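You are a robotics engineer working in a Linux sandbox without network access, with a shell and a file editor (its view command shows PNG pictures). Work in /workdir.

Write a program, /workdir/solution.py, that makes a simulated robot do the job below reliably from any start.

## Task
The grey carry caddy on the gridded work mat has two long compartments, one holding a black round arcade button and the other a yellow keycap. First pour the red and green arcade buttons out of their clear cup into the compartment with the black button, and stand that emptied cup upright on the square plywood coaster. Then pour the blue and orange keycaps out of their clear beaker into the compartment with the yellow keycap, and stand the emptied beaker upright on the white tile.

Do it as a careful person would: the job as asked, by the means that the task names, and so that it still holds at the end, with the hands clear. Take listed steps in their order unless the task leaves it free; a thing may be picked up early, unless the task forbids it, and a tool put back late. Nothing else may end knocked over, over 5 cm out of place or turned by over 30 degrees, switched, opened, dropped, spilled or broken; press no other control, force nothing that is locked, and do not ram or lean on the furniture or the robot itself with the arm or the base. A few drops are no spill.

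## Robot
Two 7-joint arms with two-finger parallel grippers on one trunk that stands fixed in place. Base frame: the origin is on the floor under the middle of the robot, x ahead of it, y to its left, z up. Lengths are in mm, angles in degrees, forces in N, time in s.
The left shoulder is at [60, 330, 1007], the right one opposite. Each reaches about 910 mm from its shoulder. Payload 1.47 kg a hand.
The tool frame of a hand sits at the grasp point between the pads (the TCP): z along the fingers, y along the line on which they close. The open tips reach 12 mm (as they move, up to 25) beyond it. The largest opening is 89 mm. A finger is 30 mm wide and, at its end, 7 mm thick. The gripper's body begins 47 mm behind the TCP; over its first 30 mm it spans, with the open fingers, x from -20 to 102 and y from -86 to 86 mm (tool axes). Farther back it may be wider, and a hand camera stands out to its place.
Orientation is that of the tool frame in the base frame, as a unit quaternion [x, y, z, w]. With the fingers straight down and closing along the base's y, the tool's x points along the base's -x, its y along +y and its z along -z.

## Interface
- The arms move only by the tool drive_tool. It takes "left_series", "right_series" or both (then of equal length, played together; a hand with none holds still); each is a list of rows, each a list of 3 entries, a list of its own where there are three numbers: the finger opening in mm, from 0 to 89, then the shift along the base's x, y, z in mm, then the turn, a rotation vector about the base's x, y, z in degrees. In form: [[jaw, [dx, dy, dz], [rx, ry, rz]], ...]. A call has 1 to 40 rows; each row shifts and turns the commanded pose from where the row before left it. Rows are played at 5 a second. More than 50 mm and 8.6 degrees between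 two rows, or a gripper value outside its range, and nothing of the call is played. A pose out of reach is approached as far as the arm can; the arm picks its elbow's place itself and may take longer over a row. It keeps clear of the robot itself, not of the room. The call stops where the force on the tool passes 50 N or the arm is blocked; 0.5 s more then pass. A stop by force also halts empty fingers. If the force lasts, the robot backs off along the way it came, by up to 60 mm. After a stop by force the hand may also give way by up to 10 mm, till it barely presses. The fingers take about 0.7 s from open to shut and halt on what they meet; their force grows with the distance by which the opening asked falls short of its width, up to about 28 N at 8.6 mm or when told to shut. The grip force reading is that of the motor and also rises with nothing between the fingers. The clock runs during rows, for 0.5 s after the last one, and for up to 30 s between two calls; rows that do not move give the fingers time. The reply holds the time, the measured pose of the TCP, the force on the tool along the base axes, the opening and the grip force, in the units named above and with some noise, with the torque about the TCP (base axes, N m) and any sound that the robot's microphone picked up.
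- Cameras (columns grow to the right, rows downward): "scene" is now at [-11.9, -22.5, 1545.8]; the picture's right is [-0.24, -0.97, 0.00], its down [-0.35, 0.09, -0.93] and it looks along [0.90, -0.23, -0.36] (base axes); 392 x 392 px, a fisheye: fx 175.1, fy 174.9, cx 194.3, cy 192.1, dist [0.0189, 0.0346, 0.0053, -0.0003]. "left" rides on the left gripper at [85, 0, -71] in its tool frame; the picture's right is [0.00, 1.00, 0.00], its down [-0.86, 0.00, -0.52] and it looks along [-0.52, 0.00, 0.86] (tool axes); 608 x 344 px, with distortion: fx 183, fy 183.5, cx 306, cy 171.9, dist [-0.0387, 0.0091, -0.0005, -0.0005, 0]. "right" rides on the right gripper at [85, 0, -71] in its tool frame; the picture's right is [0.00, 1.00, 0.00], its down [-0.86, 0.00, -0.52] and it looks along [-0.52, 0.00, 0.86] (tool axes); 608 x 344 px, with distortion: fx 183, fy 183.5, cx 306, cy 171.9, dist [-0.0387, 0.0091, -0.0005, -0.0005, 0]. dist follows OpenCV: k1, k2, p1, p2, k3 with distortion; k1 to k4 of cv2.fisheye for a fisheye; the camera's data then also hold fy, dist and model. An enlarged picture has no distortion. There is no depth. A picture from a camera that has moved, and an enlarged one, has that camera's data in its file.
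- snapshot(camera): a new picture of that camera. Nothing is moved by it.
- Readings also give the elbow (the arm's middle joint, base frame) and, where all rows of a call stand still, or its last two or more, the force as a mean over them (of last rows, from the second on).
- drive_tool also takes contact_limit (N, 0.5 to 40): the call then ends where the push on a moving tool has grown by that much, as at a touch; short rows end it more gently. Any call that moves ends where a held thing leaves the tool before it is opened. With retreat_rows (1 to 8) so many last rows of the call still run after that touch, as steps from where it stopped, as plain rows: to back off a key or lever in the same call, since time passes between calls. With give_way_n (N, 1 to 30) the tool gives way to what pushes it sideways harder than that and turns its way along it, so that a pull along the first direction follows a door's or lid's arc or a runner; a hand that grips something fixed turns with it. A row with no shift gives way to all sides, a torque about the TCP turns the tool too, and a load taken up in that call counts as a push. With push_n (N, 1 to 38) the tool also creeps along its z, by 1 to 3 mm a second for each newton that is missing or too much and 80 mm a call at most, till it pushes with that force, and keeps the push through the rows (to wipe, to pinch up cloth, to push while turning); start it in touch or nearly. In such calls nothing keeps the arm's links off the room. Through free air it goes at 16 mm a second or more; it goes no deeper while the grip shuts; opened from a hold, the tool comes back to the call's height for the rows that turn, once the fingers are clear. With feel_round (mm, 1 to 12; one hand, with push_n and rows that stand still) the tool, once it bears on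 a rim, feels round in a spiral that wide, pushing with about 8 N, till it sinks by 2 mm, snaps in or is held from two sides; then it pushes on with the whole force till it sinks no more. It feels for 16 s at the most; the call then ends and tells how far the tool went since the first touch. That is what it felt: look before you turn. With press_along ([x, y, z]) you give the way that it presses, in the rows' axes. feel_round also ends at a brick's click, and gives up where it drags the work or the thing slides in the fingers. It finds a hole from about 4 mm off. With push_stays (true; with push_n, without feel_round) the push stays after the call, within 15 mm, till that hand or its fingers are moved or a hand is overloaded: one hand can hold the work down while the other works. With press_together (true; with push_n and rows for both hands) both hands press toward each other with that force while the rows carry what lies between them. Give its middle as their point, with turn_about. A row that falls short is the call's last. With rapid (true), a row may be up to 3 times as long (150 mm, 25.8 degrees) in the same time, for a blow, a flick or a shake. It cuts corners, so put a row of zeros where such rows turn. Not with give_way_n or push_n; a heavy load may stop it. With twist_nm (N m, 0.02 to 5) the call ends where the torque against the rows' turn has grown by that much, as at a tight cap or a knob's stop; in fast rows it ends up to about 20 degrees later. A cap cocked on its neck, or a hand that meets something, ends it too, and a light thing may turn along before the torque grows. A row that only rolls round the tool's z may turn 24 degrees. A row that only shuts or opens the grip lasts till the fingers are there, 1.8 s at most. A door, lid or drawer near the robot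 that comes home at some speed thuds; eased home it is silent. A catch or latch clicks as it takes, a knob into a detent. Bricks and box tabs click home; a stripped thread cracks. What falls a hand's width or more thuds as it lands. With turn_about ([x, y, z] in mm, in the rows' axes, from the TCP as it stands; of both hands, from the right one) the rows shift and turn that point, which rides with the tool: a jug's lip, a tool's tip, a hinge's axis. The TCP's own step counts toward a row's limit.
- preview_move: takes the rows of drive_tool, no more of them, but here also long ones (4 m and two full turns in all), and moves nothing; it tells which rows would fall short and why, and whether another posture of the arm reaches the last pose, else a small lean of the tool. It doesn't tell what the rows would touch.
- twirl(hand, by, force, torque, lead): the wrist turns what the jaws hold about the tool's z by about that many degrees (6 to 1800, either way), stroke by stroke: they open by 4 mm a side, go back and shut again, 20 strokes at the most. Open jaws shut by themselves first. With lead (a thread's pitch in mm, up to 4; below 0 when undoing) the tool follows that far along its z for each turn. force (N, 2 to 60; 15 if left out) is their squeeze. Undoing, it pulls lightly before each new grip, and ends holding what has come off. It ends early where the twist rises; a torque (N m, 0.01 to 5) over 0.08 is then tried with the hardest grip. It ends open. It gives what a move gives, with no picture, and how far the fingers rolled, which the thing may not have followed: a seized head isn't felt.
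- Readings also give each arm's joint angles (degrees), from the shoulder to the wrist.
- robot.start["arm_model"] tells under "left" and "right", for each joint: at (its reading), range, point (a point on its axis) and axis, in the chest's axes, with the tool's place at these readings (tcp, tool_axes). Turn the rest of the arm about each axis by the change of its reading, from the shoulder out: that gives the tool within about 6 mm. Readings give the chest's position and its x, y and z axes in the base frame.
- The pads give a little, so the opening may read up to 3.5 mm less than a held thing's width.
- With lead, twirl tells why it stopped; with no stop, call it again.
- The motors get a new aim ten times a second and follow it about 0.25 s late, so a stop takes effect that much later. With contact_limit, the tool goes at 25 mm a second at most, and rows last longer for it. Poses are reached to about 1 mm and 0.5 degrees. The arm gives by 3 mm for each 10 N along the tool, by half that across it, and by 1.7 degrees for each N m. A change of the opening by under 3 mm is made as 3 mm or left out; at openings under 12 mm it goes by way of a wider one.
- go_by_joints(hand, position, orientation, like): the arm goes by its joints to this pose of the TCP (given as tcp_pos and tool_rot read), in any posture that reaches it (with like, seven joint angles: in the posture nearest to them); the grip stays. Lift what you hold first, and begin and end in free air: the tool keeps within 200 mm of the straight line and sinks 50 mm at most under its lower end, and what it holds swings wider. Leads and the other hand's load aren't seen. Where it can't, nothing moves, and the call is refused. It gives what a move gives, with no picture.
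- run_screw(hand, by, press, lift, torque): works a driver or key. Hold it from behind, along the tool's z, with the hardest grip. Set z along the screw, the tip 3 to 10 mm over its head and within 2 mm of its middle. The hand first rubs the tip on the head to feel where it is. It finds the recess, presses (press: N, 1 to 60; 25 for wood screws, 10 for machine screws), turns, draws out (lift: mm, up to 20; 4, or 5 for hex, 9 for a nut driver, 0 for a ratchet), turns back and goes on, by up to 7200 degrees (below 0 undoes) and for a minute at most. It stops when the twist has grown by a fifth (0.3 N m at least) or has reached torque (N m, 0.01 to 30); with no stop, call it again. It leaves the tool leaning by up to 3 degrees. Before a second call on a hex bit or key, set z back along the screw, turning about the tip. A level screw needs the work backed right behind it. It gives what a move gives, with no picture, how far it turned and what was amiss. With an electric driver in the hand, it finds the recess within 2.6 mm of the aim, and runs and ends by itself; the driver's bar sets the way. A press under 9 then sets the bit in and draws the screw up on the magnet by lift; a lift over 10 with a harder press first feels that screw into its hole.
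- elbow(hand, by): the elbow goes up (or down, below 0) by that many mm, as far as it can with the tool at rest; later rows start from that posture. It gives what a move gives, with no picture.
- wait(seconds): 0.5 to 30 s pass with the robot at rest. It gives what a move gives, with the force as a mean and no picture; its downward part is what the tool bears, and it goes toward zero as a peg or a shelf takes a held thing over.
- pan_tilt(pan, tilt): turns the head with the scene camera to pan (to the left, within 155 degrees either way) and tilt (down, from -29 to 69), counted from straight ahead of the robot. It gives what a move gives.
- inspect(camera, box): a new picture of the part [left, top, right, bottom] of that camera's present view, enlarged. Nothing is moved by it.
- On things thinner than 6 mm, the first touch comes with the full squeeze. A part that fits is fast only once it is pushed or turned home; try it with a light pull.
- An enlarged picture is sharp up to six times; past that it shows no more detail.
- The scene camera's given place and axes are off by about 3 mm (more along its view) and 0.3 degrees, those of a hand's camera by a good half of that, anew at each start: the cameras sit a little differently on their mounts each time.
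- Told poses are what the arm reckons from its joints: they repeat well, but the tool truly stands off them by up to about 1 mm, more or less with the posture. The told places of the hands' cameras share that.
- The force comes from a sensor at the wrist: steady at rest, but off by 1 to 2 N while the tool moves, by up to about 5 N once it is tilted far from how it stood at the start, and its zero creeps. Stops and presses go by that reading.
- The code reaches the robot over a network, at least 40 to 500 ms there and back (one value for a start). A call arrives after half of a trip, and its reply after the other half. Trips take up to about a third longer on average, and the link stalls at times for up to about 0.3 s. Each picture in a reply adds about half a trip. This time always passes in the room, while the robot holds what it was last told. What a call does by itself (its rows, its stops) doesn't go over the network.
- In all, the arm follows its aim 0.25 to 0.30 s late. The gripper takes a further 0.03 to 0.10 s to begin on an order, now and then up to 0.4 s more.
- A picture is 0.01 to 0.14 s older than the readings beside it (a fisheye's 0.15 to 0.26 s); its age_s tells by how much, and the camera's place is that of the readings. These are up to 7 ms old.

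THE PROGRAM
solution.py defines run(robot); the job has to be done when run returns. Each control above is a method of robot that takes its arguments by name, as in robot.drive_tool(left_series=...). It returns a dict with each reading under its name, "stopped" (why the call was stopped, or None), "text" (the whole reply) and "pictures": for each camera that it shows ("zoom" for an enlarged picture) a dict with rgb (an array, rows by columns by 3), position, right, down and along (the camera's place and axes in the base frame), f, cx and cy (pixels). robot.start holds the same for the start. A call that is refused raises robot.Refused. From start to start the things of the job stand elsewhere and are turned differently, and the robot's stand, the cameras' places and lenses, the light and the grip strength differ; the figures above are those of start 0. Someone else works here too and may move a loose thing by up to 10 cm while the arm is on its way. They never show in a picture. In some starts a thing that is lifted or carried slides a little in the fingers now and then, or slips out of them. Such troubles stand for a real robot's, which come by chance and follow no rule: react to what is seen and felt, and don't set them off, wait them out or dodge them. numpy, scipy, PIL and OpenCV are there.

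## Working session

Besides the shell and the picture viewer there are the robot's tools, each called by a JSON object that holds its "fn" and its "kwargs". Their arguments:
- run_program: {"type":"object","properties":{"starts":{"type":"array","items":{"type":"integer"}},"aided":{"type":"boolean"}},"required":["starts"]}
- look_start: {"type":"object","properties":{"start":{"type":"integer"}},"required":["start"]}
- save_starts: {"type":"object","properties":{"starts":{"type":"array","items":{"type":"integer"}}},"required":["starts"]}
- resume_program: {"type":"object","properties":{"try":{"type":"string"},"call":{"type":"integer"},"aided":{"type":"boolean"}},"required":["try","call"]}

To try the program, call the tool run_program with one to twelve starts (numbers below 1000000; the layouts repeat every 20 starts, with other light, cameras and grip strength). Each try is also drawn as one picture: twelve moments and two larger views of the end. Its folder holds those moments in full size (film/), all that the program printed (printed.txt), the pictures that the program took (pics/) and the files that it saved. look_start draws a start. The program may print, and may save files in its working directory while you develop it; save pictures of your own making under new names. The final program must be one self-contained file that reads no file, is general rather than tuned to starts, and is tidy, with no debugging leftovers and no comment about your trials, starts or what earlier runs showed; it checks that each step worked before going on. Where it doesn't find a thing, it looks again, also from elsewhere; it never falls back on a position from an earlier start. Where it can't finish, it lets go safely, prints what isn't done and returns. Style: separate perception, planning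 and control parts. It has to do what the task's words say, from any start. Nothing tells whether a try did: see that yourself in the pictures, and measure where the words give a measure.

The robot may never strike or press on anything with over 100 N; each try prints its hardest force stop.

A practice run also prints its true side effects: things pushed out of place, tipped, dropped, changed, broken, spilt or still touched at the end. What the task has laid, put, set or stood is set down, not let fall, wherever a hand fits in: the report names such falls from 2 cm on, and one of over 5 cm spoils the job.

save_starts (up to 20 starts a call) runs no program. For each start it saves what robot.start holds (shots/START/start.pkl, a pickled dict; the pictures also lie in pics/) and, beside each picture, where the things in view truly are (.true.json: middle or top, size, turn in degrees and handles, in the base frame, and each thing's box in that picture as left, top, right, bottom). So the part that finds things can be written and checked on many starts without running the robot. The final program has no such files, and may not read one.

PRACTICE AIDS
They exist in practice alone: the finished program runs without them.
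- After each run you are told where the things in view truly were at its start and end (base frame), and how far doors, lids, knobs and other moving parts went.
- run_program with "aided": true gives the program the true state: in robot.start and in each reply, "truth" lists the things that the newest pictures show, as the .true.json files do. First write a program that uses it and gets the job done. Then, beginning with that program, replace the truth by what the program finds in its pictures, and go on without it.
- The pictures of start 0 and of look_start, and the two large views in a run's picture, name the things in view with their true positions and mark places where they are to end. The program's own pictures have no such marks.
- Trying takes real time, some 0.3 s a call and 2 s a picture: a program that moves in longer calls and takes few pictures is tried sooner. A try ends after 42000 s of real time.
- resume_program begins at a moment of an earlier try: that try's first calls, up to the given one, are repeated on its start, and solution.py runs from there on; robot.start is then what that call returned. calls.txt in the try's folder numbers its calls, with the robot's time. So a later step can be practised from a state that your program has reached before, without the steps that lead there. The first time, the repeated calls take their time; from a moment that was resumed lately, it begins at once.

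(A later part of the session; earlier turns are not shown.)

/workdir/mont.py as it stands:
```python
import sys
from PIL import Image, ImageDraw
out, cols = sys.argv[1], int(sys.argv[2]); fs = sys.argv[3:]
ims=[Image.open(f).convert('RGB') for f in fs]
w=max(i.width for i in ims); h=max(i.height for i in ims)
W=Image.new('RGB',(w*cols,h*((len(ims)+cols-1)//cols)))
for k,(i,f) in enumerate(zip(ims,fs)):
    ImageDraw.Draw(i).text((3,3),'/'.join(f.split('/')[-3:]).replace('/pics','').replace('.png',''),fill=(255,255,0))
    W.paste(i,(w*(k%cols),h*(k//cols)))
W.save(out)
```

{"fn": "run_program", "kwargs": {"starts": [0,66,67,68,69,70,71,72,73,74,75,76]}}

```text
start 0: the program ran to its end; ended at 217 s after 99 calls; force stops 0; side effects: none; picture: runs/024_start0/film.png
truly, at the start (base frame, mm): empty measuring cup middle [766.0, -330.0, 856.0], turned -90.0 degrees; caddy top [811.0, -109.0, 817.0], turned 0.0 degrees; arcade button middle [766.0, -317.0, 827.0], turned -90.0 degrees; arcade button middle [766.0, -343.0, 827.0], turned -90.0 degrees; plywood coaster middle [645.0, -347.0, 815.0], turned -156.0 degrees; lab beaker middle [779.0, 210.0, 860.0], turned 0.0 degrees; caddy top [811.0, 8.0, 817.0], turned 0.0 degrees; transfer tile middle [727.0, 345.0, 816.0], turned 161.0 degrees
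truly, at the end (base frame, mm): empty measuring cup middle [649.0, -345.0, 861.0], turned -91.0 degrees; caddy top [811.0, -109.0, 817.0], turned 0.0 degrees; arcade button middle [686.0, -114.0, 827.0], turned 37.0 degrees; plywood coaster middle [645.0, -347.0, 815.0], turned -156.0 degrees; lab beaker middle [727.0, 347.0, 867.0], turned 12.0 degrees; caddy top [811.0, 8.0, 817.0], turned 0.0 degrees; keycap middle [776.0, -27.0, 826.0], turned 117.0 degrees; keycap middle [707.0, 27.0, 822.0], turned 45.0 degrees; transfer tile middle [727.0, 345.0, 816.0], turned 161.0 degrees
truly, parts that move: wide cabinet first drawer slides from 0 (shut) to 317 (open) mm: 0 at the start, 0 to 0 on the way, 0 at the end; middle cabinet first drawer slides from 0 (shut) to 383 (open) mm: 0 at the start, 0 to 0 on the way, 0 at the end; middle cabinet second drawer slides from 0 (shut) to 383 (open) mm: -0 at the start, -0 to -0 on the way, -0 at the end

start 66: the program ran to its end; ended at 259 s after 138 calls; force stops 0; side effects: none; picture: runs/024_start66/film.png
truly, at the start (base frame, mm): empty measuring cup middle [575.0, -280.0, 856.0], turned -90.0 degrees; caddy top [620.0, -59.0, 817.0], turned 0.0 degrees; arcade button middle [575.0, -267.0, 827.0], turned -90.0 degrees; arcade button middle [575.0, -293.0, 827.0], turned -90.0 degrees; plywood coaster middle [444.0, -316.0, 815.0], turned -170.0 degrees; lab beaker middle [588.0, 260.0, 860.0], turned 0.0 degrees; caddy top [620.0, 58.0, 817.0], turned 0.0 degrees; transfer tile middle [448.0, 249.0, 816.0], turned -168.0 degrees
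truly, at the end (base frame, mm): empty measuring cup middle [445.0, -316.0, 861.0], turned -93.0 degrees; caddy top [620.0, -59.0, 817.0], turned 0.0 degrees; arcade button middle [566.0, -92.0, 827.0], turned 75.0 degrees; arcade button middle [502.0, -99.0, 827.0], turned -64.0 degrees; plywood coaster middle [444.0, -316.0, 815.0], turned -170.0 degrees; lab beaker middle [449.0, 248.0, 867.0], turned -7.0 degrees; caddy top [620.0, 58.0, 817.0], turned 0.0 degrees; keycap middle [517.0, 35.0, 826.0], turned 39.0 degrees; keycap middle [474.0, 67.0, 826.0], turned -68.0 degrees; transfer tile middle [448.0, 249.0, 816.0], turned -168.0 degrees
truly, parts that move: wide cabinet first drawer slides from 0 (shut) to 317 (open) mm: 0 at the start, 0 to 0 on the way, 0 at the end; middle cabinet first drawer slides from 0 (shut) to 383 (open) mm: 0 at the start, 0 to 0 on the way, 0 at the end; middle cabinet second drawer slides from 0 (shut) to 383 (open) mm: -0 at the start, -0 to -0 on the way, -0 at the end
Trying again, because the beaker has slid too far in the fingers.

start 67: the program ran to its end; ended at 202 s after 99 calls; force stops 0; side effects: none; picture: runs/024_start67/film.png
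truly, at the start (base frame, mm): empty measuring cup middle [655.0, -404.0, 856.0], turned -90.0 degrees; caddy top [700.0, -183.0, 817.0], turned 0.0 degrees; arcade button middle [655.0, -391.0, 827.0], turned -90.0 degrees; arcade button middle [655.0, -417.0, 827.0], turned -90.0 degrees; plywood coaster middle [681.0, -511.0, 815.0], turned 0.0 degrees; lab beaker middle [668.0, 136.0, 860.0], turned 0.0 degrees; caddy top [700.0, -66.0, 817.0], turned 0.0 degrees; transfer tile middle [539.0, 174.0, 816.0], turned 79.0 degrees
truly, at the end (base frame, mm): empty measuring cup middle [677.0, -511.0, 861.0], turned -111.0 degrees; caddy top [700.0, -183.0, 817.0], turned 0.0 degrees; arcade button middle [563.0, -146.0, 827.0], turned 109.0 degrees; arcade button middle [601.0, -150.0, 827.0], turned -42.0 degrees; plywood coaster middle [681.0, -511.0, 815.0], turned 0.0 degrees; lab beaker middle [538.0, 174.0, 867.0], turned 2.0 degrees; caddy top [700.0, -66.0, 817.0], turned 0.0 degrees; keycap middle [625.0, -104.0, 822.0], turned 176.0 degrees; keycap middle [579.0, -85.0, 822.0], turned -5.0 degrees; transfer tile middle [539.0, 174.0, 816.0], turned 79.0 degrees
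truly, parts that move: wide cabinet first drawer slides from 0 (shut) to 317 (open) mm: 0 at the start, 0 to 0 on the way, 0 at the end; end cabinet first drawer slides from 0 (shut) to 383 (open) mm: 0 at the start, 0 to 0 on the way, 0 at the end; middle cabinet first drawer slides from 0 (shut) to 383 (open) mm: 0 at the start, 0 to 0 on the way, 0 at the end

start 68: the program ran to its end; ended at 175 s after 99 calls; force stops 0; side effects: none; picture: runs/024_start68/film.png
truly, at the start (base frame, mm): empty measuring cup middle [655.0, -225.0, 856.0], turned -90.0 degrees; caddy top [700.0, -4.0, 817.0], turned 0.0 degrees; arcade button middle [655.0, -212.0, 827.0], turned -90.0 degrees; arcade button middle [655.0, -238.0, 827.0], turned -90.0 degrees; plywood coaster middle [550.0, -178.0, 815.0], turned -91.0 degrees; lab beaker middle [668.0, 315.0, 860.0], turned 0.0 degrees; caddy top [700.0, 113.0, 817.0], turned 0.0 degrees; transfer tile middle [550.0, 462.0, 816.0], turned -55.0 degrees
truly, at the end (base frame, mm): empty measuring cup middle [553.0, -177.0, 861.0], turned -95.0 degrees; caddy top [700.0, -4.0, 817.0], turned 0.0 degrees; plywood coaster middle [550.0, -178.0, 815.0], turned -91.0 degrees; lab beaker middle [547.0, 461.0, 867.0], turned 27.0 degrees; caddy top [700.0, 113.0, 817.0], turned 0.0 degrees; keycap middle [593.0, 110.0, 826.0], turned 38.0 degrees; keycap middle [613.0, 121.0, 826.0], turned 38.0 degrees; transfer tile middle [550.0, 462.0, 816.0], turned -55.0 degrees
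truly, parts that move: wide cabinet first drawer slides from 0 (shut) to 317 (open) mm: 0 at the start, 0 to 0 on the way, 0 at the end; middle cabinet first drawer slides from 0 (shut) to 383 (open) mm: 0 at the start, 0 to 0 on the way, 0 at the end; middle cabinet second drawer slides from 0 (shut) to 383 (open) mm: -0 at the start, -0 to -0 on the way, -0 at the end

start 69: the program ran to its end; ended at 205 s after 99 calls; force stops 0; side effects: none; picture: runs/024_start69/film.png
truly, at the start (base frame, mm): empty measuring cup middle [705.0, -276.0, 856.0], turned -90.0 degrees; caddy top [750.0, -55.0, 817.0], turned 0.0 degrees; arcade button middle [705.0, -263.0, 827.0], turned -90.0 degrees; arcade button middle [705.0, -289.0, 827.0], turned -90.0 degrees; plywood coaster middle [576.0, -388.0, 815.0], turned 160.0 degrees; lab beaker middle [718.0, 264.0, 860.0], turned 0.0 degrees; caddy top [750.0, 62.0, 817.0], turned 0.0 degrees; transfer tile middle [570.0, 273.0, 816.0], turned 1.0 degrees
truly, at the end (base frame, mm): empty measuring cup middle [578.0, -388.0, 861.0], turned -111.0 degrees; caddy top [750.0, -55.0, 817.0], turned 0.0 degrees; plywood coaster middle [576.0, -388.0, 815.0], turned 160.0 degrees; lab beaker middle [570.0, 273.0, 867.0], turned -11.0 degrees; caddy top [750.0, 62.0, 817.0], turned 0.0 degrees; keycap middle [621.0, 50.0, 822.0], turned 125.0 degrees; keycap middle [660.0, 76.0, 826.0], turned 56.0 degrees; transfer tile middle [570.0, 273.0, 816.0], turned 1.0 degrees
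truly, parts that move: wide cabinet first drawer slides from 0 (shut) to 317 (open) mm: 0 at the start, 0 to 0 on the way, 0 at the end; middle cabinet first drawer slides from 0 (shut) to 383 (open) mm: 0 at the start, 0 to 0 on the way, 0 at the end; middle cabinet second drawer slides from 0 (shut) to 383 (open) mm: -0 at the start, -0 to -0 on the way, -0 at the end

start 70: the program ran to its end; ended at 178 s after 99 calls; force stops 0; side effects: none; picture: runs/024_start70/film.png
truly, at the start (base frame, mm): empty measuring cup middle [655.0, -347.0, 856.0], turned -90.0 degrees; caddy top [700.0, -126.0, 817.0], turned 0.0 degrees; arcade button middle [655.0, -334.0, 827.0], turned -90.0 degrees; arcade button middle [655.0, -360.0, 827.0], turned -90.0 degrees; plywood coaster middle [521.0, -449.0, 815.0], turned 30.0 degrees; lab beaker middle [668.0, 193.0, 860.0], turned 0.0 degrees; caddy top [700.0, -9.0, 817.0], turned 0.0 degrees; transfer tile middle [569.0, 356.0, 816.0], turned 5.0 degrees
truly, at the end (base frame, mm): empty measuring cup middle [523.0, -449.0, 861.0], turned -113.0 degrees; caddy top [700.0, -126.0, 817.0], turned 0.0 degrees; arcade button middle [553.0, -109.0, 827.0], turned -118.0 degrees; arcade button middle [576.0, -159.0, 827.0], turned -109.0 degrees; plywood coaster middle [521.0, -449.0, 815.0], turned 30.0 degrees; lab beaker middle [569.0, 355.0, 867.0], turned 24.0 degrees; caddy top [700.0, -9.0, 817.0], turned 0.0 degrees; keycap middle [617.0, -4.0, 822.0], turned 112.0 degrees; keycap middle [553.0, 21.0, 822.0], turned 176.0 degrees; transfer tile middle [569.0, 356.0, 816.0], turned 5.0 degrees
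truly, parts that move: wide cabinet first drawer slides from 0 (shut) to 317 (open) mm: 0 at the start, 0 to 0 on the way, 0 at the end; middle cabinet first drawer slides from 0 (shut) to 383 (open) mm: 0 at the start, 0 to 0 on the way, 0 at the end; middle cabinet second drawer slides from 0 (shut) to 383 (open) mm: -0 at the start, -0 to -0 on the way, -0 at the end

start 71: the program ran to its end; ended at 175 s after 99 calls; force stops 0; side effects: none; picture: runs/024_start71/film.png
truly, at the start (base frame, mm): empty measuring cup middle [705.0, -459.0, 856.0], turned -90.0 degrees; caddy top [750.0, -238.0, 817.0], turned 0.0 degrees; arcade button middle [705.0, -446.0, 827.0], turned -90.0 degrees; arcade button middle [705.0, -472.0, 827.0], turned -90.0 degrees; plywood coaster middle [595.0, -553.0, 815.0], turned -116.0 degrees; lab beaker middle [718.0, 81.0, 860.0], turned 0.0 degrees; caddy top [750.0, -121.0, 817.0], turned 0.0 degrees; transfer tile middle [698.0, 243.0, 816.0], turned 67.0 degrees
truly, at the end (base frame, mm): empty measuring cup middle [597.0, -553.0, 861.0], turned -101.0 degrees; caddy top [750.0, -238.0, 817.0], turned 0.0 degrees; arcade button middle [692.0, -241.0, 827.0], turned 111.0 degrees; arcade button middle [612.0, -255.0, 827.0], turned 53.0 degrees; plywood coaster middle [595.0, -553.0, 815.0], turned -116.0 degrees; lab beaker middle [700.0, 240.0, 867.0], turned 12.0 degrees; caddy top [750.0, -121.0, 817.0], turned 0.0 degrees; keycap middle [611.0, -120.0, 822.0], turned 142.0 degrees; keycap middle [622.0, -93.0, 822.0], turned -171.0 degrees; transfer tile middle [698.0, 243.0, 816.0], turned 67.0 degrees
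truly, parts that move: end cabinet first drawer slides from 0 (shut) to 383 (open) mm: 0 at the start, 0 to 0 on the way, 0 at the end; wide cabinet first drawer slides from 0 (shut) to 317 (open) mm: 0 at the start, 0 to 0 on the way, 0 at the end; middle cabinet first drawer slides from 0 (shut) to 383 (open) mm: 0 at the start, 0 to 0 on the way, 0 at the end; middle cabinet second drawer slides from 0 (shut) to 383 (open) mm: -0 at the start, -0 to -0 on the way, -0 at the end

start 72: the program ran to its end; ended at 177 s after 99 calls; force stops 0; side effects: none; picture: runs/024_start72/film.png
truly, at the start (base frame, mm): empty measuring cup middle [655.0, -330.0, 856.0], turned -90.0 degrees; caddy top [700.0, -109.0, 817.0], turned 0.0 degrees; arcade button middle [655.0, -317.0, 827.0], turned -90.0 degrees; arcade button middle [655.0, -343.0, 827.0], turned -90.0 degrees; plywood coaster middle [693.0, -452.0, 815.0], turned -33.0 degrees; lab beaker middle [668.0, 210.0, 860.0], turned 0.0 degrees; caddy top [700.0, 8.0, 817.0], turned 0.0 degrees; transfer tile middle [684.0, 343.0, 816.0], turned -34.0 degrees
truly, at the end (base frame, mm): empty measuring cup middle [696.0, -451.0, 861.0], turned -111.0 degrees; caddy top [700.0, -109.0, 817.0], turned 0.0 degrees; arcade button middle [603.0, -85.0, 827.0], turned 91.0 degrees; arcade button middle [624.0, -70.0, 827.0], turned 114.0 degrees; plywood coaster middle [693.0, -452.0, 815.0], turned -33.0 degrees; lab beaker middle [681.0, 344.0, 867.0], turned 21.0 degrees; caddy top [700.0, 8.0, 817.0], turned 0.0 degrees; keycap middle [562.0, -33.0, 822.0], turned -91.0 degrees; keycap middle [566.0, 25.0, 822.0], turned -128.0 degrees; transfer tile middle [684.0, 343.0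, 816.0], turned -34.0 degrees
truly, parts that move: wide cabinet first drawer slides from 0 (shut) to 317 (open) mm: 0 at the start, 0 to 0 on the way, 0 at the end; end cabinet first drawer slides from 0 (shut) to 383 (open) mm: 0 at the start, 0 to 0 on the way, 0 at the end; middle cabinet first drawer slides from 0 (shut) to 383 (open) mm: 0 at the start, 0 to 0 on the way, 0 at the end; middle cabinet second drawer slides from 0 (shut) to 383 (open) mm: -0 at the start, -0 to -0 on the way, -0 at the end

start 73: the program ran to its end; ended at 174 s after 99 calls; force stops 0; side effects: none; picture: runs/024_start73/film.png
truly, at the start (base frame, mm): empty measuring cup middle [697.0, -280.0, 856.0], turned -90.0 degrees; caddy top [742.0, -59.0, 817.0], turned 0.0 degrees; arcade button middle [697.0, -267.0, 827.0], turned -90.0 degrees; arcade button middle [697.0, -293.0, 827.0], turned -90.0 degrees; plywood coaster middle [563.0, -426.0, 815.0], turned 16.0 degrees; lab beaker middle [710.0, 260.0, 860.0], turned 0.0 degrees; caddy top [742.0, 58.0, 817.0], turned 0.0 degrees; transfer tile middle [725.0, 455.0, 816.0], turned 38.0 degrees
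truly, at the end (base frame, mm): empty measuring cup middle [567.0, -424.0, 861.0], turned -115.0 degrees; caddy top [742.0, -59.0, 817.0], turned 0.0 degrees; arcade button middle [654.0, -22.0, 827.0], turned -115.0 degrees; arcade button middle [694.0, -77.0, 827.0], turned -127.0 degrees; plywood coaster middle [563.0, -426.0, 815.0], turned 16.0 degrees; lab beaker middle [724.0, 454.0, 867.0], turned 17.0 degrees; caddy top [742.0, 58.0, 817.0], turned 0.0 degrees; keycap middle [628.0, 43.0, 822.0], turned 117.0 degrees; keycap middle [600.0, 53.0, 826.0], turned -139.0 degrees; transfer tile middle [725.0, 455.0, 816.0], turned 38.0 degrees
truly, parts that move: wide cabinet first drawer slides from 0 (shut) to 317 (open) mm: 0 at the start, 0 to 0 on the way, 0 at the end; middle cabinet first drawer slides from 0 (shut) to 383 (open) mm: 0 at the start, 0 to 0 on the way, 0 at the end; middle cabinet second drawer slides from 0 (shut) to 383 (open) mm: -0 at the start, -0 to -0 on the way, -0 at the end

start 74: the program ran to its end; ended at 166 s after 95 calls; force stops 0; side effects: measuring cup tipped; picture: runs/024_start74/film.png
truly, at the start (base frame, mm): empty measuring cup middle [655.0, -463.0, 856.0], turned -90.0 degrees; caddy top [700.0, -242.0, 817.0], turned 0.0 degrees; arcade button middle [655.0, -450.0, 827.0], turned -90.0 degrees; arcade button middle [655.0, -476.0, 827.0], turned -90.0 degrees; plywood coaster middle [528.0, -465.0, 815.0], turned 158.0 degrees; lab beaker middle [668.0, 77.0, 860.0], turned 0.0 degrees; caddy top [700.0, -125.0, 817.0], turned 0.0 degrees; transfer tile middle [565.0, 153.0, 816.0], turned 91.0 degrees
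truly, at the end (base frame, mm): empty measuring cup middle [630.0, -253.0, 851.0], turned -82.0 degrees; caddy top [700.0, -242.0, 817.0], turned 0.0 degrees; arcade button middle [585.0, -220.0, 827.0], turned -66.0 degrees; arcade button middle [574.0, -201.0, 827.0], turned 10.0 degrees; plywood coaster middle [528.0, -465.0, 815.0], turned 158.0 degrees; lab beaker middle [668.0, 77.0, 860.0], turned 0.0 degrees; caddy top [700.0, -125.0, 817.0], turned 0.0 degrees; transfer tile middle [565.0, 153.0, 816.0], turned 91.0 degrees; carry caddy middle [700.0, -183.0, 918.0], turned 0.0 degrees
truly, parts that move: end cabinet first drawer slides from 0 (shut) to 383 (open) mm: 0 at the start, 0 to 0 on the way, 0 at the end; wide cabinet first drawer slides from 0 (shut) to 317 (open) mm: 0 at the start, 0 to 0 on the way, 0 at the end
Trying again, because the cup is no longer between the fingers.
Giving up, because the cup is not seen on the bench.
Not done: pouring the cup into the compartment with the black piece.
Not done: standing the cup on the coaster.
Not done: pouring the beaker into the compartment with the yellow piece.
Not done: standing the beaker on the tile.

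start 75: the program ran to its end; ended at 200 s after 99 calls; force stops 0; side effects: none; picture: runs/024_start75/film.png
truly, at the start (base frame, mm): empty measuring cup middle [584.0, -330.0, 856.0], turned -90.0 degrees; caddy top [629.0, -109.0, 817.0], turned 0.0 degrees; arcade button middle [584.0, -317.0, 827.0], turned -90.0 degrees; plywood coaster middle [629.0, -435.0, 815.0], turned -89.0 degrees; lab beaker middle [597.0, 210.0, 860.0], turned 0.0 degrees; caddy top [629.0, 8.0, 817.0], turned 0.0 degrees; transfer tile middle [445.0, 253.0, 816.0], turned -81.0 degrees
truly, at the end (base frame, mm): empty measuring cup middle [623.0, -440.0, 861.0], turned -109.0 degrees; caddy top [629.0, -109.0, 817.0], turned 0.0 degrees; arcade button middle [542.0, -70.0, 827.0], turned 2.0 degrees; arcade button middle [600.0, -151.0, 828.0], turned 86.0 degrees; plywood coaster middle [629.0, -435.0, 815.0], turned -89.0 degrees; lab beaker middle [444.0, 252.0, 867.0], turned -4.0 degrees; caddy top [629.0, 8.0, 817.0], turned 0.0 degrees; keycap middle [478.0, -31.0, 822.0], turned -90.0 degrees; keycap middle [547.0, -12.0, 822.0], turned -10.0 degrees; transfer tile middle [445.0, 253.0, 816.0], turned -81.0 degrees
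truly, parts that move: wide cabinet first drawer slides from 0 (shut) to 317 (open) mm: 0 at the start, 0 to 0 on the way, 0 at the end; middle cabinet first drawer slides from 0 (shut) to 383 (open) mm: 0 at the start, 0 to 0 on the way, 0 at the end; middle cabinet second drawer slides from 0 (shut) to 383 (open) mm: -0 at the start, -0 to -0 on the way, -0 at the end

start 76: the program ran to its end; ended at 184 s after 99 calls; force stops 0; side effects: none; picture: runs/024_start76/film.png
truly, at the start (base frame, mm): empty measuring cup middle [655.0, -365.0, 856.0], turned -90.0 degrees; caddy top [700.0, -144.0, 817.0], turned 0.0 degrees; arcade button middle [655.0, -352.0, 827.0], turned -90.0 degrees; arcade button middle [655.0, -378.0, 827.0], turned -90.0 degrees; plywood coaster middle [521.0, -323.0, 815.0], turned -153.0 degrees; lab beaker middle [668.0, 175.0, 860.0], turned 0.0 degrees; caddy top [700.0, -27.0, 817.0], turned 0.0 degrees; transfer tile middle [531.0, 208.0, 816.0], turned -55.0 degrees
truly, at the end (base frame, mm): empty measuring cup middle [524.0, -322.0, 861.0], turned -86.0 degrees; caddy top [700.0, -144.0, 817.0], turned 0.0 degrees; arcade button middle [626.0, -124.0, 827.0], turned -80.0 degrees; arcade button middle [745.0, -106.0, 827.0], turned -94.0 degrees; plywood coaster middle [521.0, -323.0, 815.0], turned -153.0 degrees; lab beaker middle [529.0, 208.0, 867.0], turned 9.0 degrees; caddy top [700.0, -27.0, 817.0], turned 0.0 degrees; keycap middle [621.0, 5.0, 826.0], turned 116.0 degrees; keycap middle [648.0, 5.0, 822.0], turned -21.0 degrees; transfer tile middle [531.0, 208.0, 816.0], turned -55.0 degrees
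truly, parts that move: wide cabinet first drawer slides from 0 (shut) to 317 (open) mm: 0 at the start, 0 to 0 on the way, 0 at the end; middle cabinet first drawer slides from 0 (shut) to 383 (open) mm: 0 at the start, 0 to 0 on the way, 0 at the end
```

View /workdir/runs/024_start74/film.png

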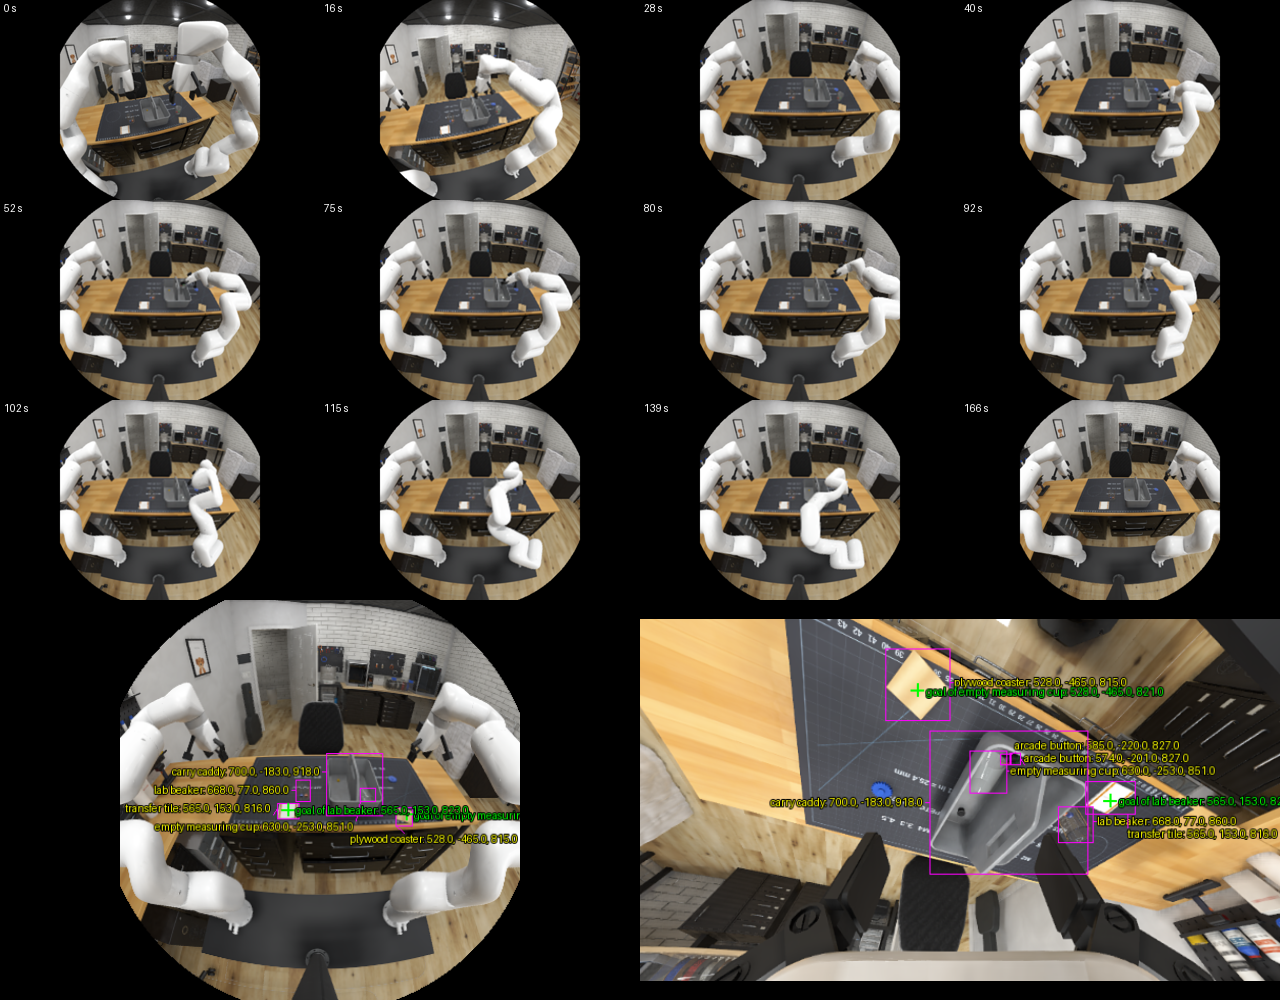

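```bash
cd /workdir && cut -c1-220 runs/024_start74/calls.txt | head -60; ls runs/024_start74/pics | head -60; cp solution.py solution_final_v3.py.txt
```

```text
1 6.8 s go_by_joints
2 6.9 s snapshot
3 9.1 s drive_tool
4 9.3 s snapshot
5 16.3 s go_by_joints
6 16.5 s snapshot
7 18.7 s drive_tool
8 18.8 s snapshot
9 22.5 s pan_tilt
10 22.6 s inspect
11 28.5 s preview_move
12 31.7 s drive_tool
13 31.9 s snapshot
14 34.8 s drive_tool
15 35.0 s snapshot
16 38.1 s drive_tool
17 38.3 s snapshot
18 40.1 s drive_tool
19 41.9 s drive_tool
20 42.0 s snapshot
21 43.1 s preview_move
22 44.7 s drive_tool
23 44.9 s snapshot
24 46.8 s pan_tilt
25 47.0 s inspect
26 47.3 s snapshot
27 52.0 s drive_tool
28 52.2 s snapshot
29 54.0 s pan_tilt
30 54.1 s inspect
31 54.4 s snapshot
32 65.3 s drive_tool
33 66.5 s drive_tool
34 68.2 s wait
35 74.8 s drive_tool
36 76.3 s drive_tool
37 78.6 s drive_tool
38 79.9 s drive_tool
39 81.8 s go_by_joints
40 82.9 s pan_tilt
41 83.1 s inspect
42 83.3 s snapshot
43 83.6 s snapshot
44 86.1 s preview_move
45 89.3 s drive_tool
46 89.5 s snapshot
47 89.8 s inspect
48 90.1 s preview_move
49 91.6 s drive_tool
50 91.7 s snapshot
51 92.0 s inspect
52 92.4 s preview_move
53 96.3 s drive_tool
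54 96.5 s snapshot
55 96.8 s inspect
56 97.1 s preview_move
57 101.8 s drive_tool
58 102.0 s snapshot
59 102.3 s inspect
60 106.6 s preview_move
000_left.json
000_left.png
000_right.json
000_right.png
000_scene.json
000_scene.png
003_left.json
003_left.png
005_left.json
005_left.png
008_right.json
008_right.png
010_right.json
010_right.png
013_zoom.json
013_zoom.png
017_right.json
017_right.png
020_right.json
020_right.png
022_right.json
022_right.png
026_right.json
026_right.png
029_right.json
029_right.png
032_zoom.json
032_zoom.png
033_left.json
033_left.png
036_right.json
036_right.png
038_zoom.json
038_zoom.png
039_left.json
039_left.png
052_zoom.json
052_zoom.png
053_left.json
053_left.png
054_right.json
054_right.png
058_right.json
058_right.png
059_zoom.json
059_zoom.png
063_right.json
063_right.png
064_zoom.json
064_zoom.png
067_right.json
067_right.png
068_zoom.json
068_zoom.png
072_right.json
072_right.png
074_zoom.json
074_zoom.png
078_right.json
078_right.png
```

```bash
cd /workdir && python mont.py /workdir/view/a.png 2 runs/024_start74/pics/022_right.png runs/024_start74/pics/026_right.png runs/024_start74/pics/029_right.png runs/024_start74/pics/036_right.png runs/024_start74/pics/058_right.png runs/024_start74/pics/059_zoom.png; ls runs/024_start74; cat runs/024_start74/printed.txt; ls runs/024_start74/film
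```

```text
calls.txt
film
film.png
pics
printed.txt
solution.py
Trying again, because the cup is no longer between the fingers.
Giving up, because the cup is not seen on the bench.
Not done: pouring the cup into the compartment with the black piece.
Not done: standing the cup on the coaster.
Not done: pouring the beaker into the compartment with the yellow piece.
Not done: standing the beaker on the tile.
00_0s.png
01_16s.png
02_28s.png
03_40s.png
04_52s.png
05_75s.png
06_80s.png
07_92s.png
08_102s.png
09_115s.png
10_139s.png
11_166s.png
```

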